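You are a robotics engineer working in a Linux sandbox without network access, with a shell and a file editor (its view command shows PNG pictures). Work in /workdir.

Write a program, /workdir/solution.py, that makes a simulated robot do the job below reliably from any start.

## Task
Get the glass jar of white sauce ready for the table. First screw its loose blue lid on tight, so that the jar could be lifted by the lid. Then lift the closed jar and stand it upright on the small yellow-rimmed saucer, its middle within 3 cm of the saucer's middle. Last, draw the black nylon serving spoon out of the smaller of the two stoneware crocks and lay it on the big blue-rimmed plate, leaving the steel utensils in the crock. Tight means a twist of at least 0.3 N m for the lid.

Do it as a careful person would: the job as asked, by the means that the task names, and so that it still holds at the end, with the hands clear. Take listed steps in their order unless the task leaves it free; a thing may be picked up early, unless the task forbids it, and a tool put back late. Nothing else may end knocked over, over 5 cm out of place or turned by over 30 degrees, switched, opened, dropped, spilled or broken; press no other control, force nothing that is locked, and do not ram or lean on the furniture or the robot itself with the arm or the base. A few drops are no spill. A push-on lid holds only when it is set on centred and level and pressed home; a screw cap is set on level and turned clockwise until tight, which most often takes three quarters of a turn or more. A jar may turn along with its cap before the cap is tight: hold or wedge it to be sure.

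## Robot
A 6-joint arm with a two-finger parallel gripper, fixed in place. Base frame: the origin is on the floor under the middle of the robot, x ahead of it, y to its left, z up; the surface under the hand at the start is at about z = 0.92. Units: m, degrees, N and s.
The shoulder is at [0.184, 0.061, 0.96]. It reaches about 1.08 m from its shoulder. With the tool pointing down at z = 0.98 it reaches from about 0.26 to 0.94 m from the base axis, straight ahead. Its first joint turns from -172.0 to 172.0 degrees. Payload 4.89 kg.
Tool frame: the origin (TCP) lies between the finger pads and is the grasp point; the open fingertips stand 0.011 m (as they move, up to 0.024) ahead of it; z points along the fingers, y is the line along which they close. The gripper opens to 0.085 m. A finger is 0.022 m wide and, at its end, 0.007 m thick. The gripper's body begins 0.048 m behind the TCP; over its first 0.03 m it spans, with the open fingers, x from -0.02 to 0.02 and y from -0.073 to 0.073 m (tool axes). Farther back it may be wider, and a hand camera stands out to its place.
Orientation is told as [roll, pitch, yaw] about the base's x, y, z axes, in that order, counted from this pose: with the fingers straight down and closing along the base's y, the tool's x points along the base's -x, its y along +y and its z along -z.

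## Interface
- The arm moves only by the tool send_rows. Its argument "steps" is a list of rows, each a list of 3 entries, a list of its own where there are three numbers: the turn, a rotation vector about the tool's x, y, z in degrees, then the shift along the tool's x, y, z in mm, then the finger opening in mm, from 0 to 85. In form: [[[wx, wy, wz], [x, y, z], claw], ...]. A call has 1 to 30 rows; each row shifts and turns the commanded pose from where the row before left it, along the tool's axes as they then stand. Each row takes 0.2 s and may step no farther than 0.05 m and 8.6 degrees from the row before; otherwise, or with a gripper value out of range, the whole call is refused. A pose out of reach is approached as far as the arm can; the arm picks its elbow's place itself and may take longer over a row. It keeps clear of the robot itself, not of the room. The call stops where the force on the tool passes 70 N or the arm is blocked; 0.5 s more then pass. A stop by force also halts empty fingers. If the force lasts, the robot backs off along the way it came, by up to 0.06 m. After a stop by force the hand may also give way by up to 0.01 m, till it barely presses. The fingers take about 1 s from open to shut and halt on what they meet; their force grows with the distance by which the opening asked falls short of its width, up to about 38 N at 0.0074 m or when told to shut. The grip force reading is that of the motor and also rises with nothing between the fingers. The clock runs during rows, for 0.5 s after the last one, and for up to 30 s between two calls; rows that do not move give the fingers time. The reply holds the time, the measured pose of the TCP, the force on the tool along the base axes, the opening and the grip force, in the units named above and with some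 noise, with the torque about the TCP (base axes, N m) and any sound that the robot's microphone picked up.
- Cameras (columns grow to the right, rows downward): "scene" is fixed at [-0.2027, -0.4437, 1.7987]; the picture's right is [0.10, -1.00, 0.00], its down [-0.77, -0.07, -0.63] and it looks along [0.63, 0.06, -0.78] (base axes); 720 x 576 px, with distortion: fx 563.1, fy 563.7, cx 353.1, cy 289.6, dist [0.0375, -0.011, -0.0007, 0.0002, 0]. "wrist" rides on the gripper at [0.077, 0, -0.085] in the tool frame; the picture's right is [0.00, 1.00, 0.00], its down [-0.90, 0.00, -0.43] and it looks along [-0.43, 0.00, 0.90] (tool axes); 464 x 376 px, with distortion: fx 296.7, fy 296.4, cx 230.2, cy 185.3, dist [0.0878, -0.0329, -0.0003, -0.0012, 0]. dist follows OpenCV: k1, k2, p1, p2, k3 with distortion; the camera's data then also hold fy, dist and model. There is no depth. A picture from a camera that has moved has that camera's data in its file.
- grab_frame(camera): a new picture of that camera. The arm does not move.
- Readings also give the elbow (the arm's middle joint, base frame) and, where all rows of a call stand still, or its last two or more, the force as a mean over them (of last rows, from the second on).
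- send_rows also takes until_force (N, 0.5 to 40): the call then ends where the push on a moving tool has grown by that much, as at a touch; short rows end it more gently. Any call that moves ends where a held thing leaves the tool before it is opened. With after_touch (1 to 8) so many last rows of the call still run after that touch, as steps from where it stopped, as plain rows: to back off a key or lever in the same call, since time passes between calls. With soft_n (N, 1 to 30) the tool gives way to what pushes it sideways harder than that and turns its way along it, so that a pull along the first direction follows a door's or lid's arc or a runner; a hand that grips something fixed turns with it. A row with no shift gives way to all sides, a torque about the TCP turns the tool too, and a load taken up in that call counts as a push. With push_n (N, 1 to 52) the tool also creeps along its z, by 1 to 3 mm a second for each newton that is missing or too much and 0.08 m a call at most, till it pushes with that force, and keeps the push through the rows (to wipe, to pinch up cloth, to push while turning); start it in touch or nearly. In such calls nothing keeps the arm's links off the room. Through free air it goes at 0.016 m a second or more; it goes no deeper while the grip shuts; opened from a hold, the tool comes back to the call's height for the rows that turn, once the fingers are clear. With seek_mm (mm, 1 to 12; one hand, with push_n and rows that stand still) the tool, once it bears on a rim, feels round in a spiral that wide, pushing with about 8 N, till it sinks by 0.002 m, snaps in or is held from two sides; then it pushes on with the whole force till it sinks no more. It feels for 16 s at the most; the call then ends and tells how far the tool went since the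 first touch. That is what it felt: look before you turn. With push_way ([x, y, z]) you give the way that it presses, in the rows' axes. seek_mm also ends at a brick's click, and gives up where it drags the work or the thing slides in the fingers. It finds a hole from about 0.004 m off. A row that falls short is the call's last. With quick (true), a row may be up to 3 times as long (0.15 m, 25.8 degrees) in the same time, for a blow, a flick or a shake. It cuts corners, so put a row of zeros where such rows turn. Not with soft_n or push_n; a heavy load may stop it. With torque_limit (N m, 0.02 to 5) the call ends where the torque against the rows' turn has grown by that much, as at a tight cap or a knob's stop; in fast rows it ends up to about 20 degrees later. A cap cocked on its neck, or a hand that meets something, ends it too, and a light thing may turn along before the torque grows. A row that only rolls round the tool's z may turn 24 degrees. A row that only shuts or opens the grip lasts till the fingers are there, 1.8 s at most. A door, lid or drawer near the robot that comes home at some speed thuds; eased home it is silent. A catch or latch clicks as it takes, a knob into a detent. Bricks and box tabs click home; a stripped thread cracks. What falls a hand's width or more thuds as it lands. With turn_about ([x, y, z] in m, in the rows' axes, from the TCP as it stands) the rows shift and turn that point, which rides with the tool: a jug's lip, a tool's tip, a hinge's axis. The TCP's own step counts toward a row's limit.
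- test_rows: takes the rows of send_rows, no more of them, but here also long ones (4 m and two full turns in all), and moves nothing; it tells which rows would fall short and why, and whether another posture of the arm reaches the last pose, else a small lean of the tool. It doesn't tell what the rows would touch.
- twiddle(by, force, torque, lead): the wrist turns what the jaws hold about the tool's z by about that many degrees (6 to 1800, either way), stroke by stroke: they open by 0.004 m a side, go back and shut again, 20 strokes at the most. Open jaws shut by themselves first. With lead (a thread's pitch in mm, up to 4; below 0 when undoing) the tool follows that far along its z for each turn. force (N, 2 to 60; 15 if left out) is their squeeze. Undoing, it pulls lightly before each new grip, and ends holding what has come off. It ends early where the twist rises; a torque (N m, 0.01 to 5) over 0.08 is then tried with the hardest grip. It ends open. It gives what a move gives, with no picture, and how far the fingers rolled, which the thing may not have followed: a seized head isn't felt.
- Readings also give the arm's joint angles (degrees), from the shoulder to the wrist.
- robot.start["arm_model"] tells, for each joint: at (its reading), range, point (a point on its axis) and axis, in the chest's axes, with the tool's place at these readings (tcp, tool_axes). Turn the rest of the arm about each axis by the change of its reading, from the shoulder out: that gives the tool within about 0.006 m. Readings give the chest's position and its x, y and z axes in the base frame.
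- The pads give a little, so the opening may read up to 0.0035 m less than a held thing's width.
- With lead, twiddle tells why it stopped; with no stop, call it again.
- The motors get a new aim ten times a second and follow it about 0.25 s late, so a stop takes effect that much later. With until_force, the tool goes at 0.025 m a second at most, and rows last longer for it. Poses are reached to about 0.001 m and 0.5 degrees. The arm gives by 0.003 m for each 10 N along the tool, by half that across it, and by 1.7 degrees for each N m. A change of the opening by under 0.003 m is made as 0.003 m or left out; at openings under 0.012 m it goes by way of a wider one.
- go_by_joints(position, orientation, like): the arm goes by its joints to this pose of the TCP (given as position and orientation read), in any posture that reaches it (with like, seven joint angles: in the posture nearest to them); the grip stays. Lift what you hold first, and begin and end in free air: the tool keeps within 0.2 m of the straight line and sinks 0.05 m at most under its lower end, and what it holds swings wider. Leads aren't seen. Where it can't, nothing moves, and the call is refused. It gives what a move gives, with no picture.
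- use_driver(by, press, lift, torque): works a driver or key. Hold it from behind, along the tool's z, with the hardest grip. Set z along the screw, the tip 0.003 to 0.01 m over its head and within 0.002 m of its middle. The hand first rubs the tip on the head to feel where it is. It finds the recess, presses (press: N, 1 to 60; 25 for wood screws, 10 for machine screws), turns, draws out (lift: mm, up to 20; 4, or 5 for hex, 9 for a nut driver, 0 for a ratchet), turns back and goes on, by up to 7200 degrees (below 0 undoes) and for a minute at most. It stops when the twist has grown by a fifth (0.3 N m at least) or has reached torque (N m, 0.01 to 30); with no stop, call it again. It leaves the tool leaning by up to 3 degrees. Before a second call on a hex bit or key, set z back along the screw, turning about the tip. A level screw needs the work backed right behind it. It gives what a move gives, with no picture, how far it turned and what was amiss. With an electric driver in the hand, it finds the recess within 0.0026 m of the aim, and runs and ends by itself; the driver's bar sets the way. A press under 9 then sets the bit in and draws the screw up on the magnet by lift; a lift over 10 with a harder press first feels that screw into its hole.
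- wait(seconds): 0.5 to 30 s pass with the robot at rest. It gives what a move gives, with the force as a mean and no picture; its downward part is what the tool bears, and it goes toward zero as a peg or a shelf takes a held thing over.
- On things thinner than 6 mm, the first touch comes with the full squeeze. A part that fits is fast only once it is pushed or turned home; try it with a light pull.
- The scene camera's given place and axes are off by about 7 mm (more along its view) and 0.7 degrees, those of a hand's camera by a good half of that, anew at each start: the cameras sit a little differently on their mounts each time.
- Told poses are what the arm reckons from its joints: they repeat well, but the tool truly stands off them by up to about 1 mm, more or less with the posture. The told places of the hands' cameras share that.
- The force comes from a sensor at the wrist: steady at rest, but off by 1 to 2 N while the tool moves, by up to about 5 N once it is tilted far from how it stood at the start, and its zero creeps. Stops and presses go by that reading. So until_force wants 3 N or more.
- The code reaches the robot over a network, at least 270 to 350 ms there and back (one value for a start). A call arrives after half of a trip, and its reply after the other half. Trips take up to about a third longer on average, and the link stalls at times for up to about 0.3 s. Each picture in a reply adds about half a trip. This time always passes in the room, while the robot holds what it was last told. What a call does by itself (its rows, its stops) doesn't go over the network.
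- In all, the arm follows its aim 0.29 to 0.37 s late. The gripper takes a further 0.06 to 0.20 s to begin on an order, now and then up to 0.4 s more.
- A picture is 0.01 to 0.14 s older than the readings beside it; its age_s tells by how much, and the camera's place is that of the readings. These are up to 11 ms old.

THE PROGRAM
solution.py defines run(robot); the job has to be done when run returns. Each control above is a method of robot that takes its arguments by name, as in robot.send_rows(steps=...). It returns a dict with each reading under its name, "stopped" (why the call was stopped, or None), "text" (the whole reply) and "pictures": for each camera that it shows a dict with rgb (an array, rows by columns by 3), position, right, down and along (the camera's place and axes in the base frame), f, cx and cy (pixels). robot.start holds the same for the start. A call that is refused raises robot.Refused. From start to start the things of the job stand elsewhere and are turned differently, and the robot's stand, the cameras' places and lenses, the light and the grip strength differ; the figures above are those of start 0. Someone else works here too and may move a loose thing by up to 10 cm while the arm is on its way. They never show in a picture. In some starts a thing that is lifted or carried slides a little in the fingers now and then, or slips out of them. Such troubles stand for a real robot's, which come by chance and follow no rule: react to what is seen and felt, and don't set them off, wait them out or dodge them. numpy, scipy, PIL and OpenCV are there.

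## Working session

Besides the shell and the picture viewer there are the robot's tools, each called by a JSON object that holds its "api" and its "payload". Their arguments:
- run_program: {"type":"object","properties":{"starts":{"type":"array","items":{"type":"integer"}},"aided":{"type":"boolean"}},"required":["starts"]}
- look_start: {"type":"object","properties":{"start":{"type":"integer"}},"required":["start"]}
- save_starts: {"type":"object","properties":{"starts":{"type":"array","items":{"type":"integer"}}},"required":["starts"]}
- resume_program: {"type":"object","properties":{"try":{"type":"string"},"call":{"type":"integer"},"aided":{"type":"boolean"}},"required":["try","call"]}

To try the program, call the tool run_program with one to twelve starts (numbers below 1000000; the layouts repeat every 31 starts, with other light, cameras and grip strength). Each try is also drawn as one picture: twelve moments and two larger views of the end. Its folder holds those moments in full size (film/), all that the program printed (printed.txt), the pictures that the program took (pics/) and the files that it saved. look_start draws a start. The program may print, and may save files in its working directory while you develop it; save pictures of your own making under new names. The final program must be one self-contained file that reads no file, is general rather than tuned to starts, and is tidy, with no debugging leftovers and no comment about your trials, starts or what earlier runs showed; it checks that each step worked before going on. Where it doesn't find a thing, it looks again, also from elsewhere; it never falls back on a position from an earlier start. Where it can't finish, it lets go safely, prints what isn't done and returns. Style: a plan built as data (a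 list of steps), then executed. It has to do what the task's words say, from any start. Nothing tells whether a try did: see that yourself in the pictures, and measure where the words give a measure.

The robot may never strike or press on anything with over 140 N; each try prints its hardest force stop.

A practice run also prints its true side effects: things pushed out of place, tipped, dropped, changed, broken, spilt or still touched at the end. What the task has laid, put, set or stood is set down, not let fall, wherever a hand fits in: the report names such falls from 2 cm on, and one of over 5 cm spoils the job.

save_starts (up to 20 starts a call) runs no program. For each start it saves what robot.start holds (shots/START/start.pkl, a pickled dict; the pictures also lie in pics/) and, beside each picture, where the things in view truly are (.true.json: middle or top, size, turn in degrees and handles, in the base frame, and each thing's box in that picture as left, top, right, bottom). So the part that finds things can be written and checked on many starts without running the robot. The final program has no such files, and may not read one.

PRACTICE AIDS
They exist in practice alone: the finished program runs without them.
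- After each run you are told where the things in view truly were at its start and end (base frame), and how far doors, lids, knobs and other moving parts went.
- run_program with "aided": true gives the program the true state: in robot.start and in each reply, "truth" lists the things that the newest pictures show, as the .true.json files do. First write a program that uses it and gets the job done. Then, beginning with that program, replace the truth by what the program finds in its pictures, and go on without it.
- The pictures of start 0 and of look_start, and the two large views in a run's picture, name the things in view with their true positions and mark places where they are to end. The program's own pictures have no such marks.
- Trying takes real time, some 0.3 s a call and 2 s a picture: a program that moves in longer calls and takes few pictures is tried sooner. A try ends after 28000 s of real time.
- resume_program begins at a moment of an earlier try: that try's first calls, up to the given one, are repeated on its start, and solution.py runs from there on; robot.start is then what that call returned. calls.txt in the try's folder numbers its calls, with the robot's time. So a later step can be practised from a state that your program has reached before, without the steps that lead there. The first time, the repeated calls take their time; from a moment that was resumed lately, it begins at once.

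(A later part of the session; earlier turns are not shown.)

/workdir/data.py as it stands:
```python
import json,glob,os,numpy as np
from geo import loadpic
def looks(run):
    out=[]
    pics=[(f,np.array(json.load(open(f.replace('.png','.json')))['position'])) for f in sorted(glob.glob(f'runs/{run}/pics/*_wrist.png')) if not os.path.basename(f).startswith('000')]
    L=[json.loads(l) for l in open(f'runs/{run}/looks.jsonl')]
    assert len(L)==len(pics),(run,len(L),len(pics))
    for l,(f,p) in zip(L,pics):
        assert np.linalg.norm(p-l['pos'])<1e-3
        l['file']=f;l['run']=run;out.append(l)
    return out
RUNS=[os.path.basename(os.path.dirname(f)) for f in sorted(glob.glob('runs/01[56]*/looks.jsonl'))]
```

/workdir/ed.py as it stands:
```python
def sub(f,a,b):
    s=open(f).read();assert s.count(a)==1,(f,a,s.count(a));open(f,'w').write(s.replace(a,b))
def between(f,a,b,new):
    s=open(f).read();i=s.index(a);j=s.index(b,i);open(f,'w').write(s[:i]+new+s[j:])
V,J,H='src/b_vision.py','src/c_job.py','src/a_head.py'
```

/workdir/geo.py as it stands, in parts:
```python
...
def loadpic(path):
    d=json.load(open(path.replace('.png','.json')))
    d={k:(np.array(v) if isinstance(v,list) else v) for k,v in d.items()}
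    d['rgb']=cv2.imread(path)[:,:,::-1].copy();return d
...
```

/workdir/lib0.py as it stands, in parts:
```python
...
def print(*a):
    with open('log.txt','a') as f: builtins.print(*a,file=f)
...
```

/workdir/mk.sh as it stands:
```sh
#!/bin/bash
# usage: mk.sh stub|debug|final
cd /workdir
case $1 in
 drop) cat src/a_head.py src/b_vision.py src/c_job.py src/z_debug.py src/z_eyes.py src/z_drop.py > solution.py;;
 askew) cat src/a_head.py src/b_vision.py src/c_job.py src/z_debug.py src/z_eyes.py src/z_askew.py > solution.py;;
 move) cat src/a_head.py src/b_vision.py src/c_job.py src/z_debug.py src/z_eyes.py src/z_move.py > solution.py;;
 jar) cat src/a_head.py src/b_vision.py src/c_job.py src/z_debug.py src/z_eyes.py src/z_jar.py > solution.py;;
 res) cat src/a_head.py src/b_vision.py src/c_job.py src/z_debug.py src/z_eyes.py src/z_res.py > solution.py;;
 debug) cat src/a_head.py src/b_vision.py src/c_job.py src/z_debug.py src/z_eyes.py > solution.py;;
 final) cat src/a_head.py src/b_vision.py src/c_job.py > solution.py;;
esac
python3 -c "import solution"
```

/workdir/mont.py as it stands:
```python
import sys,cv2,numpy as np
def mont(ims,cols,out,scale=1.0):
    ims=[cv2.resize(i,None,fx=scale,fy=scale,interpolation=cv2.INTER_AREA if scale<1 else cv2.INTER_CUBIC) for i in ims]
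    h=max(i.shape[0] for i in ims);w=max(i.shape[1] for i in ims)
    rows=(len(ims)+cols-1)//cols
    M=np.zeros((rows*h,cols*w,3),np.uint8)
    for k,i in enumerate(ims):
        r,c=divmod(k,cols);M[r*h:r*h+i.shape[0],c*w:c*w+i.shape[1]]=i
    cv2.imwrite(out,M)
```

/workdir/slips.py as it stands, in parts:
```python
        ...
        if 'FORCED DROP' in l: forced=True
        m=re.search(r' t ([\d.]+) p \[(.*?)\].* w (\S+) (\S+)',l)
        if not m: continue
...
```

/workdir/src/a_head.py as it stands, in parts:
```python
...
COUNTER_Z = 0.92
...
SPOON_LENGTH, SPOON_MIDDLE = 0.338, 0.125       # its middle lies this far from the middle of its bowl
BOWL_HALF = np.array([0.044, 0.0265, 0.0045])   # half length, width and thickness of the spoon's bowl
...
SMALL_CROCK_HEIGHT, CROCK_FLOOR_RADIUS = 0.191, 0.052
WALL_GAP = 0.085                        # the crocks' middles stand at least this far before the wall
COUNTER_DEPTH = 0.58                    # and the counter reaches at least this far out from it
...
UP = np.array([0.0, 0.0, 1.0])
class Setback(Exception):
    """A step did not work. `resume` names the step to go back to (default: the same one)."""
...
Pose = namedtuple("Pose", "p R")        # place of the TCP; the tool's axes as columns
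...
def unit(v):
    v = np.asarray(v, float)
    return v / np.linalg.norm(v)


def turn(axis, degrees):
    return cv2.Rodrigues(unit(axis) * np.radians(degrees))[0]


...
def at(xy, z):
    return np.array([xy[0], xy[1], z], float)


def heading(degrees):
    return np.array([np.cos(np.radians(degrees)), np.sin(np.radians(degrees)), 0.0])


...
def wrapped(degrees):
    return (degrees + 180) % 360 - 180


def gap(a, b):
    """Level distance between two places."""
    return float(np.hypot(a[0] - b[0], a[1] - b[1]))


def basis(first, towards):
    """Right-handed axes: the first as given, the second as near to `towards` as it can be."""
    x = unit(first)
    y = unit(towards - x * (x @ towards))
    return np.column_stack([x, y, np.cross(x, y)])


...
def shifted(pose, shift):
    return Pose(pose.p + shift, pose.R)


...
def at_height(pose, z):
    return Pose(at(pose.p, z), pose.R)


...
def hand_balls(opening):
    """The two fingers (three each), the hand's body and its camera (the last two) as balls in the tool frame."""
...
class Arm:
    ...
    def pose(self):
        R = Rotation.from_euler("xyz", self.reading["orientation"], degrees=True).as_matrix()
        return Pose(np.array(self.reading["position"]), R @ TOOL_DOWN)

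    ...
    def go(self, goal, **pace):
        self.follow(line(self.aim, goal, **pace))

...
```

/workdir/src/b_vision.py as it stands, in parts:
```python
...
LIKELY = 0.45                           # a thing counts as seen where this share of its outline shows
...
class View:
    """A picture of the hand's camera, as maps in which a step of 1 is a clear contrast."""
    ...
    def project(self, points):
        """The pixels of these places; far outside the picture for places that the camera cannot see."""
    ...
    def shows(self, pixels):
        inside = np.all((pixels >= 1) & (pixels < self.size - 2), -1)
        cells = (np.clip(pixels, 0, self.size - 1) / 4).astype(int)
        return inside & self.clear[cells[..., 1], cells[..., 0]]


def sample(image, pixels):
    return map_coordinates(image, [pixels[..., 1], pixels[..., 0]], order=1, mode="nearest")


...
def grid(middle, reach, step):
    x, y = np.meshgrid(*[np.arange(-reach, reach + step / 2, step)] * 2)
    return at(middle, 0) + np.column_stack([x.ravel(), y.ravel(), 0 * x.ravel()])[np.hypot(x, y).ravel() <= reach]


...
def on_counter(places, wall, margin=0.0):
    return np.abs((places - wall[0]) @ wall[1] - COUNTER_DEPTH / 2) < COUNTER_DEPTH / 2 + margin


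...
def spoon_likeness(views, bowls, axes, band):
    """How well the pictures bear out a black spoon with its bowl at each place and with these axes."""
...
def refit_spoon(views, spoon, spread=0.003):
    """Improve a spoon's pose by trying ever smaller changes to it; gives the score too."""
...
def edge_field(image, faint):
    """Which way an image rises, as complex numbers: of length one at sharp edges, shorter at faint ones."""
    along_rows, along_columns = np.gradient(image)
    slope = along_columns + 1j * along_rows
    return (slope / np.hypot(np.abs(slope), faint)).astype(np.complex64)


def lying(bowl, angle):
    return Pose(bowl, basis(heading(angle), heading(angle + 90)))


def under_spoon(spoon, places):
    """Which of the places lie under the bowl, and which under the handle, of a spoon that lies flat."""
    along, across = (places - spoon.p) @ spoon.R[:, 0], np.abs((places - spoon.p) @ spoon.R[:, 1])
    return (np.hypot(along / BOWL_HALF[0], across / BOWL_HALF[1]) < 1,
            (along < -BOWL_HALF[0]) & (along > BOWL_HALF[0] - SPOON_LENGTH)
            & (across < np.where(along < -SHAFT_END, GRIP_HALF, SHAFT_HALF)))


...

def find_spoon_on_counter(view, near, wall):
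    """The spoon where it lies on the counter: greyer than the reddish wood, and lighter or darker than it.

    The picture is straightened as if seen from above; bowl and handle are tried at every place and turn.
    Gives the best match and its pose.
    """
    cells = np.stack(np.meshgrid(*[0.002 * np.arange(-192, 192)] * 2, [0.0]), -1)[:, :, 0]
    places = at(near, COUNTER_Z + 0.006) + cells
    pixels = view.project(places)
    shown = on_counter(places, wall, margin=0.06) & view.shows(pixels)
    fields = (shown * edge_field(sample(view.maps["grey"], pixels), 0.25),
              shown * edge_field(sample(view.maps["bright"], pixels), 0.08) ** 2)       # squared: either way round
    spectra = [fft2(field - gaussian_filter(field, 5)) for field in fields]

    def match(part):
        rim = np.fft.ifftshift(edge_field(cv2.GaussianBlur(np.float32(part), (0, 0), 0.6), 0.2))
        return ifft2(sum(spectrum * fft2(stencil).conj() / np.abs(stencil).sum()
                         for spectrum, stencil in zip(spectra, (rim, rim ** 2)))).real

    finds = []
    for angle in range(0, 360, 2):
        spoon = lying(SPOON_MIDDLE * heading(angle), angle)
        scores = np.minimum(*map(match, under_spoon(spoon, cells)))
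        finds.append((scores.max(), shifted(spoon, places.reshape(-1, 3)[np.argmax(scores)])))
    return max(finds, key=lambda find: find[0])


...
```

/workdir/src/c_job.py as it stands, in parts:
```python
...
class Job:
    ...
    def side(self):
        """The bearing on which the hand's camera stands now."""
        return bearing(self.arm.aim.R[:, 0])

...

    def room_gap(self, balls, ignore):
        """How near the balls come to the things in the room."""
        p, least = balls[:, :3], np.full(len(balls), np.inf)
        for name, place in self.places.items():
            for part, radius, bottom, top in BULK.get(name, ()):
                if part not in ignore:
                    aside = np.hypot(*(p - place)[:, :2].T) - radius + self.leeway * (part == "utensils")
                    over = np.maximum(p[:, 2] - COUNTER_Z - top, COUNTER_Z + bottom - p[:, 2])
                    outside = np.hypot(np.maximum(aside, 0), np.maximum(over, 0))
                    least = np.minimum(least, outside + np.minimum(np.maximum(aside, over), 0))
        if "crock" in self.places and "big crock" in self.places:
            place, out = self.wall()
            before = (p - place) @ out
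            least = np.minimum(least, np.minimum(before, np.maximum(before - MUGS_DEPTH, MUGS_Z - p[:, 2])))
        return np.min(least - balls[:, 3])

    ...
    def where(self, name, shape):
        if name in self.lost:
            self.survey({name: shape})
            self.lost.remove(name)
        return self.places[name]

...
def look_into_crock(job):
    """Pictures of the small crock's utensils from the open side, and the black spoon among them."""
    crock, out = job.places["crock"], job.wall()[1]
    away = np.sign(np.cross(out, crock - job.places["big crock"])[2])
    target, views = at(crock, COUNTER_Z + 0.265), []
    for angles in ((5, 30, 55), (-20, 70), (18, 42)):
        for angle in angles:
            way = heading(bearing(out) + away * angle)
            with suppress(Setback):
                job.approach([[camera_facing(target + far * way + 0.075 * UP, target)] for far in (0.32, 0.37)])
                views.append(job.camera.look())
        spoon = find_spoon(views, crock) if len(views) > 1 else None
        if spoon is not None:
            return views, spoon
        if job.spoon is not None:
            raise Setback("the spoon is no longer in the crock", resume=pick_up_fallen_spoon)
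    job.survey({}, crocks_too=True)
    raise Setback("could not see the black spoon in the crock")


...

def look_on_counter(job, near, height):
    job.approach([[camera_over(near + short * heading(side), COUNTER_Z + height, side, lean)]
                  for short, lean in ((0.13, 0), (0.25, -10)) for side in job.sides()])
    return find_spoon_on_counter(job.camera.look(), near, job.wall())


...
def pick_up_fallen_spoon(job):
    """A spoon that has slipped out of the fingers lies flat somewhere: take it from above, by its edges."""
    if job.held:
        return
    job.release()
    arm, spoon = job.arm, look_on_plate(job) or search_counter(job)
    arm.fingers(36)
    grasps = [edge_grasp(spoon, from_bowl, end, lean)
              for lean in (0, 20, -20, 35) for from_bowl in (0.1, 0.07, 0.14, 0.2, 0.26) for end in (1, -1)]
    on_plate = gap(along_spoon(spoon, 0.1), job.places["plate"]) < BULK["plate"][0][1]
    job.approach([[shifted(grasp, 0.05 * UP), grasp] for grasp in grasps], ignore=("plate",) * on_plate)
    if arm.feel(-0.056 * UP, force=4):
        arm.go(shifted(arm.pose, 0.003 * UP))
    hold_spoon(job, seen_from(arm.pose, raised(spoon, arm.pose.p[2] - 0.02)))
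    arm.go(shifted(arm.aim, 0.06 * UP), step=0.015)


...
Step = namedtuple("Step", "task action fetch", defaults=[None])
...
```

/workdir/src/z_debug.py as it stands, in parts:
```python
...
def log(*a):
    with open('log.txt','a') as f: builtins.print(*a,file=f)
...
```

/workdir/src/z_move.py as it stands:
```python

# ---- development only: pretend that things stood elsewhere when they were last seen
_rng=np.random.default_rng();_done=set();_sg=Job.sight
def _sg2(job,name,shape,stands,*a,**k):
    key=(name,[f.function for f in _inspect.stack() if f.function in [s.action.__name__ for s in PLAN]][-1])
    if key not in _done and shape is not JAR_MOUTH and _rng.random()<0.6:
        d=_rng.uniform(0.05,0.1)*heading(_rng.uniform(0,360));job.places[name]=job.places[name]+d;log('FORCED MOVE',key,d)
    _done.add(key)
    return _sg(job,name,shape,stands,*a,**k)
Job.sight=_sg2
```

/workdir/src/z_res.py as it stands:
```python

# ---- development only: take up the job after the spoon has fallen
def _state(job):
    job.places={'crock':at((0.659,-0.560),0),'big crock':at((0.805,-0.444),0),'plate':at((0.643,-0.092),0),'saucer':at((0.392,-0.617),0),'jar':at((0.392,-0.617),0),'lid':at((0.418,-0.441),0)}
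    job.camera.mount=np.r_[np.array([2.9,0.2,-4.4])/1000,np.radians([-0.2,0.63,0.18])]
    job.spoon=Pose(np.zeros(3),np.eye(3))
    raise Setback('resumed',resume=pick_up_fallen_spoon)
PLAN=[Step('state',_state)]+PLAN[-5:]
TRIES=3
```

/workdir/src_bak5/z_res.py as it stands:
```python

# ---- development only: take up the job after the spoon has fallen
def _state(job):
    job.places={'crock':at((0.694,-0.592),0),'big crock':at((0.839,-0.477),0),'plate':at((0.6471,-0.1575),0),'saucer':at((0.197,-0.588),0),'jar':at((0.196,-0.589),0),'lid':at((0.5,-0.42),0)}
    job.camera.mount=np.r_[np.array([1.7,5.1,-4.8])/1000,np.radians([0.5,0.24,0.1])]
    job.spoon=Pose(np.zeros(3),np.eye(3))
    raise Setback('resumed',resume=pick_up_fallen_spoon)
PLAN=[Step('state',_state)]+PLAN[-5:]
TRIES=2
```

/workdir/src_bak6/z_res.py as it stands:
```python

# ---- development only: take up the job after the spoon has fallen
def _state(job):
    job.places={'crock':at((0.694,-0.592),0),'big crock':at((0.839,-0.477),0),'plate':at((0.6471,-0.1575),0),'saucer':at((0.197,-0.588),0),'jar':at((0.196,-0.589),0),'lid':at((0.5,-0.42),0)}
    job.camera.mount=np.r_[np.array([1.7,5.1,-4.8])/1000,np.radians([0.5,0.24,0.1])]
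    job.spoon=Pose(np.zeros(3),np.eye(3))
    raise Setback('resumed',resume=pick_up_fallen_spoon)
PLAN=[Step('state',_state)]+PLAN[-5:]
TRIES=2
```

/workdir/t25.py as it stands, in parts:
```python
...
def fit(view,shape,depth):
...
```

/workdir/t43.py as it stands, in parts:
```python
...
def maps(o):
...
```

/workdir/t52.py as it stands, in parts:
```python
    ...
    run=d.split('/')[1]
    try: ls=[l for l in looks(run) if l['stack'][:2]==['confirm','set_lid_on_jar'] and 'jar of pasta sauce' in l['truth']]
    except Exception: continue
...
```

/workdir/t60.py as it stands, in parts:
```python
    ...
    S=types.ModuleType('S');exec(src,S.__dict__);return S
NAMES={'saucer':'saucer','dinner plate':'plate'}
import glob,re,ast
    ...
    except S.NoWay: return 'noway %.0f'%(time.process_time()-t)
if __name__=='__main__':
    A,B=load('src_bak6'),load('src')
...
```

View /tmp/m.png

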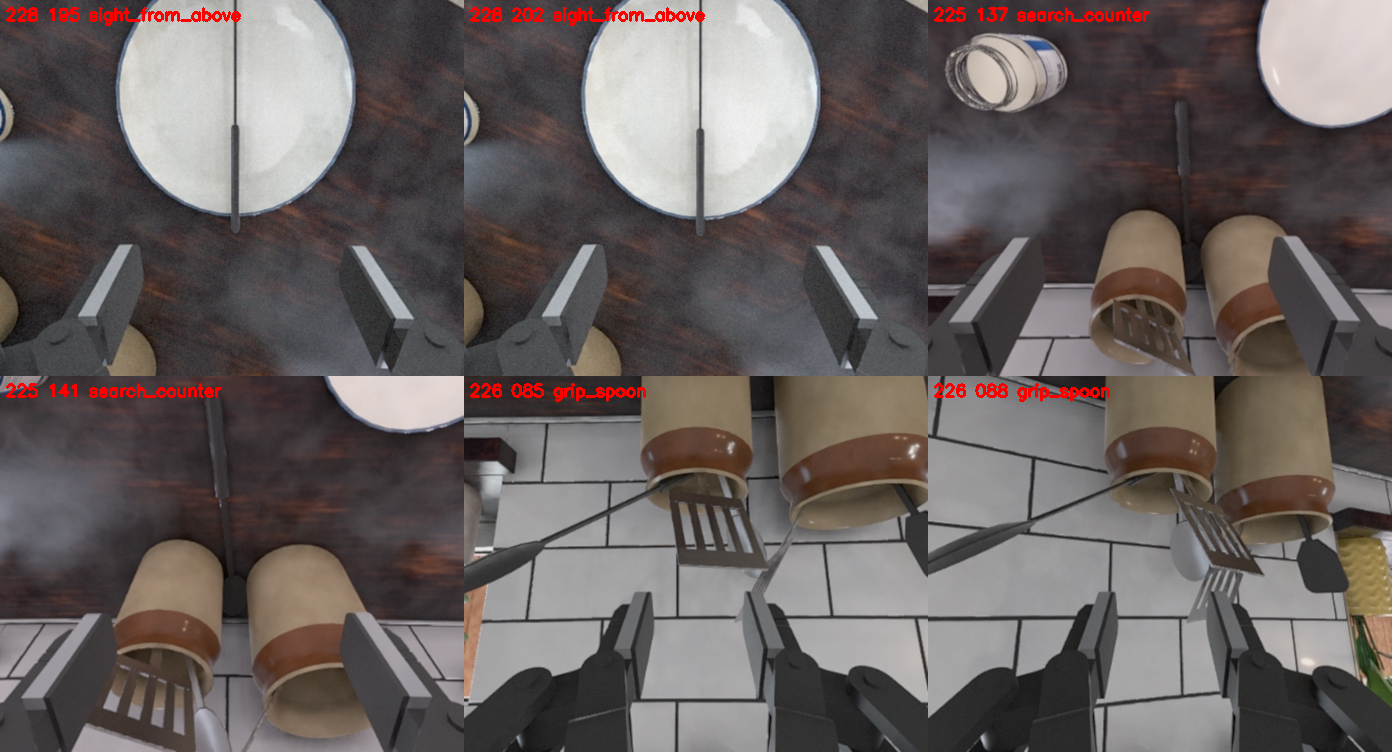

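```bash
cd /workdir && python3 - <<'EOF'
import glob,json,os,re,numpy as np
for f in sorted(glob.glob('runs/*/log.txt')):
    t=open(f).read();d=os.path.dirname(f)
    if 'FORCED DROP' not in t and not re.search(r'STEP (draw|lay) the spoon[^S]*SETBACK',t): continue
    k=max(t.find('FORCED DROP'),0) or re.search(r'STEP (draw|lay) the spoon[^S]*SETBACK',t).end()
    m=re.search(r'moved serving spoon \[.*?\] (\[.*?\]) (\S+) (\S+)',t[k:])
    c=re.findall(r"crocks \[.*?\] (\{'crock.*\})",t)
    if not m or not c: print(d[5:],'?',open(d+'/printed.txt').read().strip().split('\n')[-1][:8]);continue
    c=eval(c[-1]);p=np.array(eval(m.group(1)));a=np.subtract(c['big crock'],c['crock']);a/=np.linalg.norm(a);o=np.array([-a[1],a[0]])
    r=p[:2]-c['crock'];yaw=float(m.group(2));b=r+0.125*np.array([np.cos(np.radians(yaw)),np.sin(np.radians(yaw))])
    print(d[5:],'mid along %.2f out %.2f z %.3f'%(r@a,r@o,p[2]-0.92),'bowl %.2f %.2f'%(b@a,b@o) if p[2]<0.97 else 'yaw %d'%yaw,'tilt',m.group(3),open(d+'/printed.txt').read().strip().split('\n')[-1][:4])
EOF
```

```text
022_start40 mid along 0.04 out 0.58 z 0.344 yaw -32 tilt 89 Done
023_start32 mid along 0.08 out 0.10 z 0.009 bowl 0.09 -0.02 tilt 28 Not 
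025_start43 mid along -0.16 out 0.05 z 0.004 bowl -0.14 -0.07 tilt 0 Not 
025_start44 mid along -0.17 out 0.09 z 0.004 bowl -0.22 0.21 tilt 0 Not 
025_start45 mid along -0.03 out -0.01 z 0.160 yaw -149 tilt 76 Not 
025_start46 mid along 0.23 out 0.35 z 0.028 bowl 0.11 0.34 tilt 180 Done
025_start47 mid along 0.24 out 0.45 z 0.122 yaw -65 tilt 65 Done
025_start48 mid along 0.11 out 0.22 z 0.004 bowl 0.12 0.09 tilt 0 Done
026_start43 mid along -0.01 out 0.24 z 0.004 bowl 0.01 0.11 tilt 0 Done
026_start45 mid along -0.09 out 0.02 z 0.254 yaw -160 tilt 53 Not 
026_start49 mid along -0.17 out 0.00 z 0.004 bowl -0.07 -0.07 tilt 0 Not 
026_start50 mid along 0.09 out 0.47 z 0.142 yaw -29 tilt 63 Done
026_start62 mid along 0.17 out 0.47 z 0.134 yaw -54 tilt 64 Done
026_start63 mid along 0.34 out 0.31 z 0.025 bowl 0.31 0.43 tilt 179 Done
035_start128 ? Done: th
035_start129 ? Not done
035_start130 ? Not done
035_start131 ? Not done
035_start132 ? Done: th
035_start133 ? Done: th
035_start134 ? Done: th
035_start135 ? Done: th
036_start128 ? Not done
036_start130 ? Not done
036_start132 ? Done: th
036_start135 ? Done: th
036_start136 ? Not done
036_start137 ? Done: th
036_start138 ? Done: th
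036_start139 ? Not done
043_start175 mid along -0.03 out 0.00 z 0.158 yaw -164 tilt 63 Not 
043_start176 mid along -0.08 out 0.04 z 0.217 yaw -172 tilt 35 Not 
043_start177 mid along 0.13 out 0.44 z 0.151 yaw -30 tilt 65 Done
043_start178 mid along 0.03 out 0.25 z 0.023 bowl 0.01 0.13 tilt 9 Done
043_start179 mid along -0.03 out 0.01 z 0.158 yaw 169 tilt 63 Not 
043_start180 mid along -0.20 out 0.35 z 0.004 bowl -0.25 0.46 tilt 0 Done
043_start181 mid along 0.05 out 0.20 z 0.004 bowl 0.09 0.08 tilt 0 Done
043_start182 mid along -0.01 out 0.01 z 0.160 yaw 152 tilt 64 Done
043_start183 mid along 0.06 out 0.24 z 0.022 bowl 0.04 0.12 tilt 173 Done
043_start184 mid along 0.02 out 0.18 z 0.004 bowl 0.10 0.08 tilt 0 Not 
044_start186 mid along -0.03 out -0.02 z 0.158 yaw -134 tilt 63 Done
044_start190 mid along -0.03 out -0.00 z 0.158 yaw -164 tilt 63 Done
044_start194 mid along -0.03 out -0.01 z 0.157 yaw -139 tilt 62 Done
044_start199 mid along 0.03 out 0.17 z 0.004 bowl 0.08 0.05 tilt 0 Done
044_start206 mid along -0.11 out 0.12 z 0.004 bowl -0.17 0.01 tilt 180 Done
044_start210 mid along -0.03 out -0.01 z 0.156 yaw -147 tilt 61 Done
044_start213 mid along -0.08 out 0.03 z 0.216 yaw -172 tilt 35 Not 
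044_start215 mid along -0.03 out 0.24 z 0.004 bowl -0.03 0.12 tilt 180 Done
069_start220 mid along -0.08 out 0.05 z 0.004 bowl -0.09 -0.07 tilt 0 Done
069_start221 mid along -0.03 out -0.01 z 0.158 yaw -144 tilt 63 Done
069_start222 mid along 0.04 out 0.19 z 0.004 bowl 0.07 0.07 tilt 0 Done
069_start223 mid along 0.06 out 0.23 z 0.004 bowl 0.07 0.11 tilt 0 Done
069_start224 mid along 0.14 out 0.24 z 0.004 bowl 0.18 0.12 tilt 0 Done
069_start225 mid along 0.06 out 0.09 z 0.008 bowl 0.08 -0.03 tilt 19 Not 
069_start226 mid along -0.08 out 0.02 z 0.217 yaw -166 tilt 37 Not 
069_start227 mid along -0.03 out 0.00 z 0.158 yaw -176 tilt 63 Done
069_start228 mid along 0.15 out 0.27 z 0.027 bowl 0.09 0.38 tilt 86 Not 
069_start229 mid along -0.03 out 0.01 z 0.158 yaw 178 tilt 63 Done
069_start230 mid along -0.03 out -0.01 z 0.157 yaw -143 tilt 62 Done
069_start231 mid along -0.03 out -0.01 z 0.157 yaw -157 tilt 62 Done
```

```bash
cd /workdir && cat geo.py | head -30; cat t50.py | head -40
```

```text
import numpy as np, cv2, json, pickle
from lib0 import *
def loadpic(path):
    d=json.load(open(path.replace('.png','.json')))
    d={k:(np.array(v) if isinstance(v,list) else v) for k,v in d.items()}
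    d['rgb']=cv2.imread(path)[:,:,::-1].copy();return d
def Kd(c): return np.array([[c['f'],0,c['cx']],[0,c['fy'],c['cy']],[0,0,1]]),np.array(c['dist'],float)
def CR(c): return np.column_stack([c['right'],c['down'],c['along']])
def proj(c,P):
    P=np.atleast_2d(P);K,D=Kd(c);X=(P-c['position'])@CR(c)
    return cv2.projectPoints(X.astype(float),np.zeros(3),np.zeros(3),K,D)[0][:,0]
def ray(c,px):
    K,D=Kd(c);q=cv2.undistortPoints(np.array(px,float).reshape(-1,1,2),K,D)[:,0]
    return np.column_stack([q,np.ones(len(q))])@CR(c).T
def tri(obs):
    A=np.zeros((3,3));b=np.zeros(3)
    for c,px in obs:
        d=unit(ray(c,px)[0]);M=np.eye(3)-np.outer(d,d);A+=M;b+=M@c['position']
    return np.linalg.solve(A,b)
class Kin:
    def __init__(s,start):
        m=start['arm_model'];s.m=m;s.o=np.array(start['chest position']);s.at=np.array(m['at']);s.rng=np.array(m['range'])
        s.pt=np.array(m['point'])+s.o;s.ax=np.array(m['axis']);s.tcp=np.array(m['tcp'])+s.o;s.R=np.array(m['tool_axes']).T
    def fk(s,q):
        R=np.eye(3);t=np.zeros(3);P=[];A=[]
        for i in range(7):
            p=R@s.pt[i]+t;a=R@s.ax[i];P.append(p);A.append(a)
            Q=Rot.from_rotvec(a*np.radians(q[i]-s.at[i])).as_matrix();R=Q@R;t=Q@(t-p)+p
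        return R@s.tcp+t,R@s.R,np.array(P),np.array(A)
    def ik(s,p,R,q):
import glob,re,sys,numpy as np
R=[]
for d in sorted(glob.glob('runs/0[3-9]*_start*')):
    if len(sys.argv)>1 and d.split('/')[1][:3] not in sys.argv[1:]: continue
    try: t=open(d+'/log.txt').read()
    except: continue
    i=t.find('STEP draw the spoon')
    if i<0: continue
    w0=re.findall(r' w ([\d.]+) ([\d.]+)',t[:i])[-1]
    j=t.find('STEP',i+5);w=re.findall(r' w ([\d.]+) ',t[i:j])
    k=t.find('STEP lay',i);m=re.findall(r'moved (serving spoon|slotted turner|small stoneware crock) \[(.*?)\] \[(.*?)\] (\S+) (\S+)',t[i:t.find('locate PLATE',i)])
    sp=re.findall(r'spoon [\d.]+ \[.*?\] (\[.*?\]) (\[.*?\])',t[:i])[-1]
    R.append((d[5:],float(w0[0])*1000,w0[1],[float(x)*1000 for x in w],[(a[:7],round(1000*np.linalg.norm(np.subtract(eval(b),eval(c)))),e) for a,b,c,_,e in m],'SETBACK' in t[i:]))
print(len(R))
ch=[r for r in R if not r[3] or abs(r[3][0]-r[1])>0.5 or any(x[0]!='serving' for x in r[4]) or r[5]]
print(len(ch))
for r in ch: print(*r)
print(np.percentile([r[1] for r in R],[0,10,50,90,100]))
```

```bash
cd /workdir && cat > /tmp/e4.py <<'EOF'
from ed import *
between(V,'def find_spoon(views, crock):','def edge_field','''def leaning_spoons(places, crock, foot_height):
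    """Bowls over these places and their axes, for a spoon whose other end bears on the crock's far side."""
    leaning = (places - crock) * (1 + CROCK_FLOOR_RADIUS / np.linalg.norm(places - crock + 1e-6, axis=1)[:, None])
    aside = np.linalg.norm(leaning, axis=1)
    rise = np.sqrt((SPOON_LENGTH - BOWL_HALF[0]) ** 2 - aside ** 2)
    through_mouth = aside / rise * (SMALL_CROCK_HEIGHT - foot_height) < 2.5 * CROCK_FLOOR_RADIUS
    bowls, axes = places + (COUNTER_Z + foot_height + rise[:, None]) * UP, leaning + rise[:, None] * UP
    return bowls[through_mouth], np.array([basis(axis, UP + 1e-3) for axis in axes[through_mouth]])


def find_spoon(views, crock, big_crock, foot_heights):
    """The black spoon that leans in the crock: the middle of its bowl and its axes (length, width, face)."""
    places = grid(crock, 0.21, 0.005)
    places = places[(cdist(places, [crock, big_crock]) < [0.12, np.inf]).all(1)
                    | (np.linalg.norm(places - big_crock, axis=1) > gap(crock, big_crock))]
    tries = [(bowls, axes @ turn([1, 0, 0], roll)) for bowls, axes in
             (leaning_spoons(places, crock, height) for height in foot_heights) for roll in range(0, 180, 20)]
    scores = np.concatenate([spoon_likeness(views, bowls, axes, band=4.0) for bowls, axes in tries])
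    bowls, axes = (np.concatenate(part) for part in zip(*tries))
    fits = []
    for _ in range(3):
        best = np.argmax(scores)
        fits.append(refit_spoon(views, Pose(bowls[best], axes[best]), spread=0.005))
        scores[np.linalg.norm(bowls - bowls[best], axis=1) < 0.025] = -1
    score, spoon = max(fits, key=lambda fit: fit[0])
    return spoon if score > LIKELY + 0.1 else None


''')
EOF
PYTHONPATH=. python3 /tmp/e4.py; cat > off.py <<'EOF'
import types,re,ast,numpy as np,glob,os
from data import looks
from geo import loadpic
def load(d='src'):
    src=''.join(open(f'{d}/{f}.py').read() for f in ('a_head','b_vision','c_job'))
    S=types.ModuleType('S');exec(src,S.__dict__);return S
def view(S,l):
    cam=types.SimpleNamespace(mount=np.array(l['mount']))
    return S.View(loadpic(l['file']),cam,S.Pose(np.array(l['p']),np.array(l['R'])),np.vstack([S.hand_balls(l['width'])[:-2],*l['load']]))
def crocks(S,run):
    t=open(f'runs/{run}/log.txt').read();m=re.findall(r"crocks \[.*?\] (\{'crock.*\})",t)
    c=ast.literal_eval(m[-1]) if m else {'crock':(0.659,-0.560),'big crock':(0.805,-0.444)}
    return S.at(c['crock'],0),S.at(c['big crock'],0)
def wall(S,c,b):
    out=S.unit(np.cross(S.UP,b-c));return c-S.WALL_GAP*out,out
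def groups(run,key):
    G=[];last=-2
    for i,l in enumerate(looks(run)):
        if key in l['stack']:
            if i!=last+1: G.append([])
            G[-1].append(l);last=i
    return G
EOF
cat > t62.py <<'EOF'
import sys,time
from off import *
S=load()
_rs=S.refit_spoon;sc=[]
def rs(*a,**k):
    r=_rs(*a,**k);sc.append(r);return r
S.refit_spoon=rs
for run in sys.argv[1:]:
    c,b=crocks(S,run)
    for G in groups(run,'look_into_crock')[1:2]:
        V=[view(S,l) for l in G[:3]];t=time.time();sc.clear()
        sp=S.find_spoon(V,c,b,np.arange(0.10,0.165,0.01))
        T=G[-1]['truth'].get('serving spoon')
        print(run,len(V),'%.1fs'%(time.time()-t),T['centre'],T['yaw'],T['tilt'])
        for s,p in sc: print('    %.2f'%s,(p.p-0.125*p.R[:,0]).round(3),p.R[:,0].round(2))
EOF
python3 t62.py 069_start226 043_start176 044_start213 069_start225 041_start27 2>&1 | tail -30
```

```text
069_start226 3 4.4s [0.579, -0.658, 1.137] -166.0 37
    0.74 [ 0.571 -0.653  1.136] [-0.76 -0.23  0.61]
    0.35 [ 0.586 -0.7    1.116] [-0.71 -0.29  0.65]
    0.47 [ 0.56  -0.666  1.174] [-0.94  0.05  0.35]
043_start176 3 4.3s [0.573, -0.579, 1.137] -172.0 35
    0.62 [ 0.566 -0.58   1.141] [-0.82 -0.12  0.57]
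    0.52 [ 0.575 -0.592  1.133] [-0.82  0.05  0.57]
    0.47 [ 0.565 -0.537  1.138] [-0.59 -0.68  0.44]
044_start213 3 4.3s [0.612, -0.614, 1.136] -172.0 35
    0.62 [ 0.606 -0.618  1.138] [-0.82 -0.06  0.57]
    0.37 [ 0.62  -0.645  1.116] [-0.64 -0.57  0.52]
    0.36 [ 0.641 -0.531  1.146] [-0.27  0.67  0.69]
069_start225 3 4.2s [0.613, -0.484, 0.928] -40.0 19
    0.33 [ 0.588 -0.518  1.156] [-0.44  0.63  0.64]
    0.32 [ 0.678 -0.596  1.146] [ 0.44 -0.11  0.89]
    0.33 [ 0.568 -0.547  1.168] [-0.62  0.61  0.5 ]
```

```bash
cd /workdir && cat > t63.py <<'EOF'
import sys,time,pickle
from off import *
from multiprocessing import Pool
S=load();np_=np
from scipy.fft import fft2,ifft2
from scipy.ndimage import gaussian_filter
import cv2
def parts(view,near,wall):
    cells = np.stack(np.meshgrid(*[0.002 * np.arange(-192, 192)] * 2, [0.0]), -1)[:, :, 0]
    places = S.at(near, S.COUNTER_Z + 0.006) + cells
    pixels = view.project(places)
    shown = S.on_counter(places, wall, margin=0.06) & view.shows(pixels)
    fields = (shown * S.edge_field(S.sample(view.maps["grey"], pixels), 0.25),
              shown * S.edge_field(S.sample(view.maps["bright"], pixels), 0.08) ** 2)
    spectra = [fft2(field - gaussian_filter(field, 5)) for field in fields]
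    def match(part):
        rim = np.fft.ifftshift(S.edge_field(cv2.GaussianBlur(np.float32(part), (0, 0), 0.6), 0.2))
        return ifft2(sum(spectrum * fft2(stencil).conj() / np.abs(stencil).sum() for spectrum, stencil in zip(spectra, (rim, rim ** 2)))).real
    for angle in range(0,360,2):
        spoon = S.lying(S.SPOON_MIDDLE * S.heading(angle), angle)
        bowl,handle=S.under_spoon(spoon,cells)
        yield angle,spoon,places,match(bowl),match(handle)
def one(a):
    run,l=a
    c,b=crocks(S,run);T=l['truth'].get('serving spoon')
    if T is None or T['centre'][2]>0.96: return None
    v=view(S,l);cam=v.pose();near=cam.p+cam.R[:,2]*(S.COUNTER_Z-cam.p[2])/cam.R[2,2]
    best={k:(0,None) for k in ('old','hid_true','hid_false')}
    for angle,spoon,places,B,H in parts(v,near,wall(S,c,b)):
        bowl=places+spoon.p
        among=np.hypot(*np.moveaxis((bowl-(c*0.54+b*0.46))[...,:2],-1,0))<0.055
        among&=abs(S.heading(angle)@wall(S,c,b)[1]+1)<0.15
        ok=(np.hypot(*np.moveaxis((places-T['centre'])[...,:2],-1,0))<0.04)&(abs(S.wrapped(angle-T['yaw']))<8)
        for k,s in (('old',np.minimum(B,H)),('hid_true',H*among*ok),('hid_false',H*among*~ok)):
            if s.max()>best[k][0]:
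                p=places.reshape(-1,3)[s.argmax()];best[k]=(s.max(),'%.0fmm %d'%(1000*S.gap(p,T['centre']),S.wrapped(angle-T['yaw'])))
    return run[4:]+' '+l['file'].split('/')[-1][:3]+' '+' | '.join('%s %.2f %s'%(k,*v) for k,v in best.items())
if __name__=='__main__':
    J=[]
    for run,n in (('069_start225',14),('066_start503',18),('068_start503',18),('069_start222',2),('069_start220',4),('043_start184',2),('044_start199',2),('069_start228',8),('069_start223',2)):
        J+=[(run,l) for l in looks(run) if 'look_on_counter' in l['stack']][:n]
    with Pool(2) as p:
        for r in p.imap(one,J):
            if r: print(r,flush=True)
EOF
OMP_NUM_THREADS=1 timeout 570 python3 t63.py
```

```text
start225 137 old 0.28 31mm 0 | hid_true 0.53 2mm 0 | hid_false 0.38 42mm 0
start225 141 old 0.32 5mm 0 | hid_true 0.52 5mm 0 | hid_false 0.37 42mm 0
start225 145 old 0.26 200mm -136 | hid_true 0.21 4mm 0 | hid_false 0.13 50mm -38
start225 148 old 0.26 321mm 136 | hid_true 0.55 3mm 0 | hid_false 0.34 41mm 0
start225 152 old 0.23 233mm 90 | hid_true 0.58 3mm 0 | hid_false 0.45 41mm 0
start225 156 old 0.28 79mm 6 | hid_true 0.49 3mm -2 | hid_false 0.33 40mm 0
start225 159 old 0.30 14mm 0 | hid_true 0.62 3mm 0 | hid_false 0.42 42mm 0
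start225 163 old 0.33 6mm 2 | hid_true 0.51 2mm 0 | hid_false 0.35 42mm 0
start225 167 old 0.21 444mm -100 | hid_true 0.02 40mm 6 | hid_false 0.08 72mm 20
start225 170 old 0.29 505mm -98 | hid_true 0.14 31mm 2 | hid_false 0.13 61mm 0
start225 174 old 0.32 45mm 0 | hid_true 0.55 9mm 0 | hid_false 0.42 40mm 0
start225 177 old 0.30 5mm 2 | hid_true 0.50 1mm 0 | hid_false 0.36 41mm 0
start225 201 old 0.27 30mm 2 | hid_true 0.51 2mm 0 | hid_false 0.33 53mm 0
start225 206 old 0.26 216mm -134 | hid_true 0.68 3mm 0 | hid_false 0.46 41mm 0
start503 217 old 0.26 25mm -173 | hid_true 0.72 11mm -1 | hid_false 0.69 46mm -1
start503 221 old 0.35 37mm -1 | hid_true 0.72 11mm -1 | hid_false 0.66 41mm -1
start503 224 old 0.26 512mm -101 | hid_true 0.10 17mm 3 | hid_false 0.12 71mm -39
start503 228 old 0.24 524mm -93 | hid_true 0.00 None | hid_false 0.07 146mm -47
start503 231 old 0.25 27mm -171 | hid_true 0.86 9mm 1 | hid_false 0.72 41mm 1
start503 235 old 0.34 36mm -1 | hid_true 0.70 11mm -1 | hid_false 0.65 51mm -1
start503 238 old 0.25 246mm 77 | hid_true 0.62 12mm -1 | hid_false 0.53 46mm -1
start503 241 old 0.22 287mm -111 | hid_true 0.18 39mm 3 | hid_false 0.22 59mm -3
start503 245 old 0.22 583mm 173 | hid_true 0.01 40mm 7 | hid_false 0.07 67mm 9
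start503 248 old 0.22 430mm 75 | hid_true 0.00 None | hid_false 0.00 None
start503 251 old 0.36 29mm -3 | hid_true 0.80 11mm -1 | hid_false 0.66 42mm -1
start503 255 old 0.34 41mm -1 | hid_true 0.68 11mm -1 | hid_false 0.61 43mm -1
start503 272 old 0.26 203mm 170 | hid_true 0.33 28mm -4 | hid_false 0.36 52mm -4
start503 275 old 0.24 313mm 62 | hid_true 0.35 18mm -4 | hid_false 0.36 51mm -4
start503 279 old 0.25 545mm -120 | hid_true 0.21 21mm -4 | hid_false 0.27 34mm -12
start503 282 old 0.24 696mm 52 | hid_true 0.00 None | hid_false 0.09 155mm -54
start503 285 old 0.23 255mm -114 | hid_true 0.28 38mm -4 | hid_false 0.30 50mm -4
start503 289 old 0.29 58mm 174 | hid_true 0.29 37mm -4 | hid_false 0.31 57mm -4
start503 218 old 0.27 16mm 1 | hid_true 0.73 5mm -1 | hid_false 0.71 41mm -1
start503 223 old 0.36 47mm -1 | hid_true 0.81 5mm -1 | hid_false 0.65 41mm -1
start503 226 old 0.25 520mm -101 | hid_true 0.13 12mm 1 | hid_false 0.16 75mm -35
start503 230 old 0.23 525mm -93 | hid_true 0.00 None | hid_false 0.05 124mm -45
start503 233 old 0.25 24mm -171 | hid_true 0.81 7mm 1 | hid_false 0.72 41mm 1
start503 237 old 0.34 34mm -1 | hid_true 0.80 7mm -1 | hid_false 0.65 45mm -1
start503 240 old 0.24 159mm -97 | hid_true 0.65 6mm -1 | hid_false 0.48 41mm -1
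start503 243 old 0.27 299mm -107 | hid_true 0.56 6mm -1 | hid_false 0.48 44mm -1
start503 258 old 0.24 499mm -103 | hid_true 0.01 39mm 7 | hid_false 0.03 77mm 15
start503 261 old 0.26 524mm 75 | hid_true 0.00 None | hid_false 0.00 None
start503 265 old 0.24 301mm -11 | hid_true 0.43 27mm -1 | hid_false 0.46 61mm -1
start503 268 old 0.23 218mm 47 | hid_true 0.47 11mm -1 | hid_false 0.44 46mm 1
start503 287 old 0.32 46mm 0 | hid_true 0.80 2mm 0 | hid_false 0.59 42mm 0
start503 291 old 0.25 56mm 6 | hid_true 0.78 2mm 0 | hid_false 0.53 42mm 0
start503 294 old 0.26 522mm -102 | hid_true 0.50 6mm 0 | hid_false 0.38 41mm 0
start503 297 old 0.22 678mm 70 | hid_true 0.00 None | hid_false 0.07 128mm -40
start503 301 old 0.24 247mm -96 | hid_true 0.67 4mm 0 | hid_false 0.47 47mm 0
start503 304 old 0.31 115mm -170 | hid_true 0.87 5mm 0 | hid_false 0.61 42mm 0
start222 087 old 0.59 1mm 0 | hid_true 0.52 19mm 0 | hid_false 0.48 42mm 0
start222 091 old 0.59 3mm 0 | hid_true 0.56 28mm 0 | hid_false 0.52 41mm 0
start220 096 old 0.25 98mm 172 | hid_true 0.00 None | hid_false 0.14 193mm -24
start220 101 old 0.51 4mm 0 | hid_true 0.00 None | hid_false 0.09 201mm -4
start184 096 old 0.51 1mm 0 | hid_true 0.19 35mm -6 | hid_false 0.18 30mm -10
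start184 100 old 0.51 2mm 0 | hid_true 0.17 34mm -6 | hid_false 0.17 29mm -10
start199 113 old 0.50 2mm -1 | hid_true 0.67 2mm -1 | hid_false 0.51 46mm -1
start199 116 old 0.57 1mm -1 | hid_true 0.69 3mm -1 | hid_false 0.48 41mm -1
start228 205 old 0.31 155mm -111 | hid_true 0.00 None | hid_false 0.16 369mm 175
start228 209 old 0.28 155mm -117 | hid_true 0.00 None | hid_false 0.14 339mm 179
start228 212 old 0.26 156mm 27 | hid_true 0.00 None | hid_false 0.13 368mm 171
start228 216 old 0.26 157mm -111 | hid_true 0.00 None | hid_false 0.17 342mm 175
start228 219 old 0.25 145mm -137 | hid_true 0.00 None | hid_false 0.19 359mm 177
start228 223 old 0.26 165mm 57 | hid_true 0.00 None | hid_false 0.17 362mm 155
start228 226 old 0.30 156mm -111 | hid_true 0.00 None | hid_false 0.16 358mm 131
start228 230 old 0.26 149mm -133 | hid_true 0.00 None | hid_false 0.15 337mm 179
start223 095 old 0.64 2mm -1 | hid_true 0.00 None | hid_false 0.46 53mm -1
start223 098 old 0.61 2mm -1 | hid_true 0.00 None | hid_false 0.47 54mm -1
```

```bash
cd /workdir && cat > /tmp/e5.py <<'EOF'
from ed import *
sub(V,"basis(axis, UP + 1e-3) for axis in axes[through_mouth]])","basis(axis, heading(0)) for axis in axes[through_mouth]])")
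sub(V,'''    places = places[(cdist(places, [crock, big_crock]) < [0.12, np.inf]).all(1)
                    | (np.linalg.norm(places - big_crock, axis=1) > gap(crock, big_crock))]
''','''    to_small, to_big = cdist([crock, big_crock], places)
    places = places[(to_small < 0.12) | (to_big > gap(crock, big_crock))]
''')
sub(V,"def find_spoon_on_counter(view, near, wall):","def find_spoon_on_counter(view, near, wall, nook):")
sub(V,'''    Gives the best match and its pose.
''','''    The handle has to do where the bowl has slid into the nook between the crocks. Gives the best score and pose.
''')
sub(V,'''        scores = np.minimum(*map(match, under_spoon(spoon, cells)))
''','''        bowl, handle = map(match, under_spoon(spoon, cells))
        hidden = np.linalg.norm((places + spoon.p - nook)[..., :2], axis=-1) < NOOK_RADIUS
        scores = np.where(hidden & (spoon.R[:, 0] @ wall[1] < -0.85), 0.75 * handle, np.minimum(bowl, handle))
''')
sub(H,'''WALL_GAP = 0.085 ''','''ON_FLOOR, CAUGHT = [0.008, 0.018], [0.1, 0.11, 0.12, 0.13, 0.14, 0.16]      # heights of the spoon's end in it
NOOK_RADIUS = 0.055                     # the room between the crocks, into which a fallen spoon may slide
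WALL_GAP = 0.085 ''')
sub(J,'''    def room_gap(self''','''    def nook(self):
        return (self.places["crock"] + self.places["big crock"]) / 2

    def room_gap(self''')
sub(J,'''    """Pictures of the small crock's utensils from the open side, and the black spoon among them."""
    crock, out = job.places["crock"], job.wall()[1]
    away = np.sign(np.cross(out, crock - job.places["big crock"])[2])
''','''    """Pictures of the small crock's utensils from the open side, and the black spoon among them.

    A spoon that has slipped on its way out may have fallen back to the floor or be caught in the crock's neck.
    """
    crock, big_crock, out = job.places["crock"], job.places["big crock"], job.wall()[1]
    away, slipped = np.sign(np.cross(out, crock - big_crock)[2]), job.spoon is not None
''')
sub(J,"spoon = find_spoon(views, crock) if len(views) > 1 else None","spoon = find_spoon(views, crock, big_crock, ON_FLOOR + CAUGHT * slipped) if len(views) > 1 else None")
sub(J,'''        if job.spoon is not None:
            raise Setback("the spoon is no longer''','''        if slipped:
            raise Setback("the spoon is no longer''')
sub(J,"near, job.wall())\n","near, job.wall(), job.nook())\n")
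sub(J,'''    arm.go(shifted(arm.aim, 0.06 * UP), step=0.015)
''','''    if gap(spoon.p, job.nook()) < NOOK_RADIUS + BOWL_HALF[1]:
        arm.go(shifted(arm.aim, 0.02 * UP - 0.09 * spoon.R[:, 0]), step=0.01)
    arm.go(at_height(arm.aim, job.taken_at.p[2] + 0.06), step=0.015)
''')
EOF
PYTHONPATH=. python3 /tmp/e5.py; python3 - <<'EOF'
import cv2,numpy as np
from mont import mont
from data import looks
ims=[]
for l in [l for l in looks('069_start227') if 'grip_spoon' in l['stack']]:
    im=cv2.imread(l['file']);cv2.putText(im,l['file'].split('/')[-1][:3]+' '+l['stack'][0],(5,20),0,0.55,(0,0,255),2);ims.append(im)
mont([cv2.resize(i,None,fx=.75,fy=.75) for i in ims],4,'/tmp/m.png')
EOF
```

```text
(no output)
```

View /tmp/m.png

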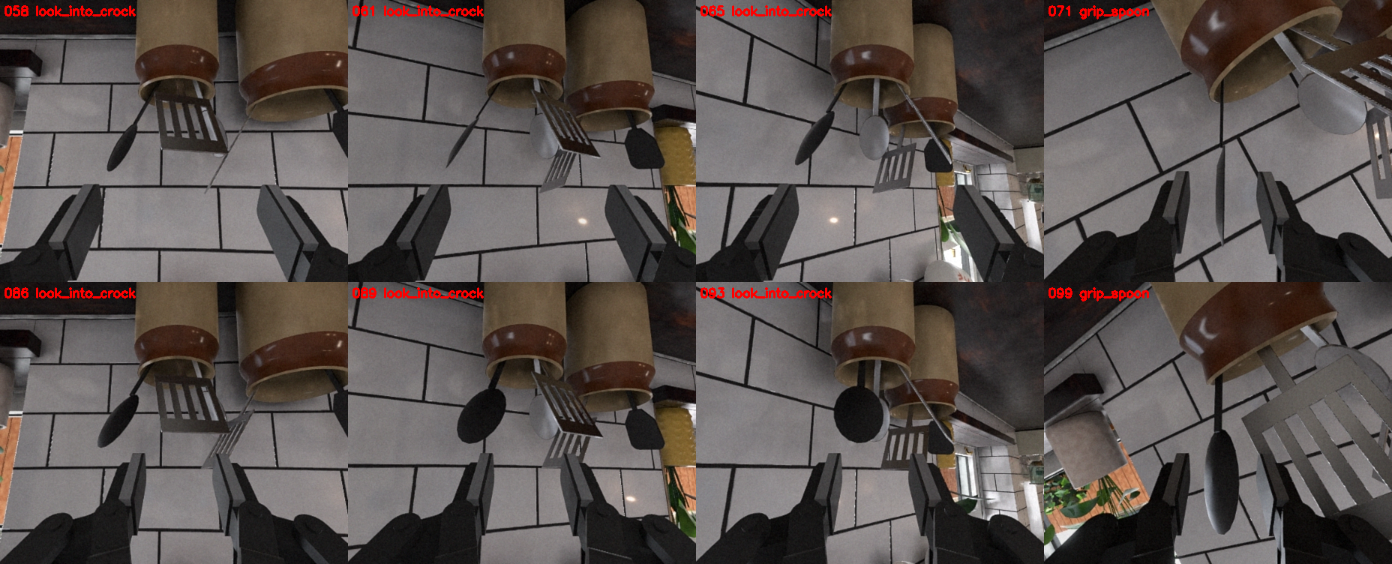

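```bash
cd /workdir && cat > mkres.py <<'EOF'
import sys,re,json
from data import looks
run=sys.argv[1];t=open(f'runs/{run}/log.txt').read();L=looks(run)
c=eval(re.findall(r"crocks \[.*?\] (\{'crock.*\})",t)[-1])
g=[l for l in L if l['stack'][0]=='grip_spoon'][0];T=g['truth']
for k,n in (('plate','dinner plate'),('saucer','saucer'),('jar','jar of pasta sauce'),('lid','lid')): c[k]=T[n]['centre'][:2]
open('src/z_res.py','w').write(f'''
def _state(job):
    job.places={{k:at(v,0) for k,v in {c}.items()}}
    job.camera.mount=np.array({g['mount']})
    job.spoon=Pose(np.zeros(3),np.eye(3));job.taken_at=Pose(np.array({g['p']}),np.array({g['R']}))
    raise Setback('resumed',resume={sys.argv[2]})
PLAN=[Step('state',_state)]+PLAN[-5:]
TRIES=3
''')
tm=float(re.findall(r' t ([\d.]+) p',t[t.find('FORCED DROP'):])[0])
print([l.strip() for l in open(f'runs/{run}/calls.txt') if re.match(r'\d+ [\d.]+ s',l) and -6<float(l.split()[1])-tm<9])
EOF
python3 mkres.py 069_start225 pick_up_fallen_spoon;  python3 mkres.py 069_start226 grip_spoon; ./mk.sh res
```

```text
['108 111.0 s send_rows', '109 112.8 s wait', '110 114.5 s send_rows', '111 116.8 s send_rows', '112 117.9 s send_rows', '113 119.1 s send_rows', '114 119.4 s test_rows', '115 122.1 s send_rows', '116 122.4 s grab_frame', '117 123.0 s test_rows']
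['63 86.3 s send_rows', '64 88.2 s wait', '65 89.9 s send_rows', '66 91.6 s send_rows', '67 93.8 s send_rows', '68 95.0 s send_rows', '69 95.3 s test_rows', '70 98.0 s send_rows', '71 98.4 s grab_frame']
```

{"api": "resume_program", "payload": {"try": "069_start226", "call": 68, "aided": true}}

```text
start 226: the program ran to its end; ended at 176 s after 40 calls; force stops 0; side effects: none; picture: runs/070_start226/film.png
truly, at the start (base frame, m): jar of pasta sauce middle [0.508, -0.392, 0.999], turned 2.0 degrees; saucer middle [0.095, -0.531, 0.929], turned -87.0 degrees; serving spoon middle [0.649, -0.661, 1.077], turned -130.0 degrees; dinner plate middle [0.61, -0.197, 0.932], turned 135.0 degrees
truly, at the end (base frame, m): jar of pasta sauce middle [0.508, -0.392, 0.999], turned 2.0 degrees; saucer middle [0.095, -0.531, 0.929], turned -87.0 degrees; serving spoon middle [0.569, -0.167, 0.948], turned -28.0 degrees; dinner plate middle [0.606, -0.198, 0.932], turned 137.0 degrees; spatula middle [0.82, -0.484, 1.069], turned 29.0 degrees; slotted turner middle [0.773, -0.536, 1.09], turned -155.0 degrees; big stoneware crock middle [0.805, -0.515, 1.023], turned 135.0 degrees; slotted turner middle [0.636, -0.61, 1.073], turned 116.0 degrees; serving spoon middle [0.682, -0.618, 1.064], turned 0.0 degrees; small stoneware crock middle [0.659, -0.631, 1.016], turned 135.0 degrees; lid middle [0.291, -0.345, 0.927], turned 135.0 degrees
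truly, parts that move: sink-side top drawer slides from 0 (shut) to 420 (open) mm: 0 at the start, 0 to 0 on the way, 0 at the end; blind cord pull turns from -1 (shut) to 40 (open) degrees: 0 at the start, 0 to 0 on the way, 0 at the end
state: resumed
Done: the closed jar stands on the saucer and the black spoon lies on the plate.
```

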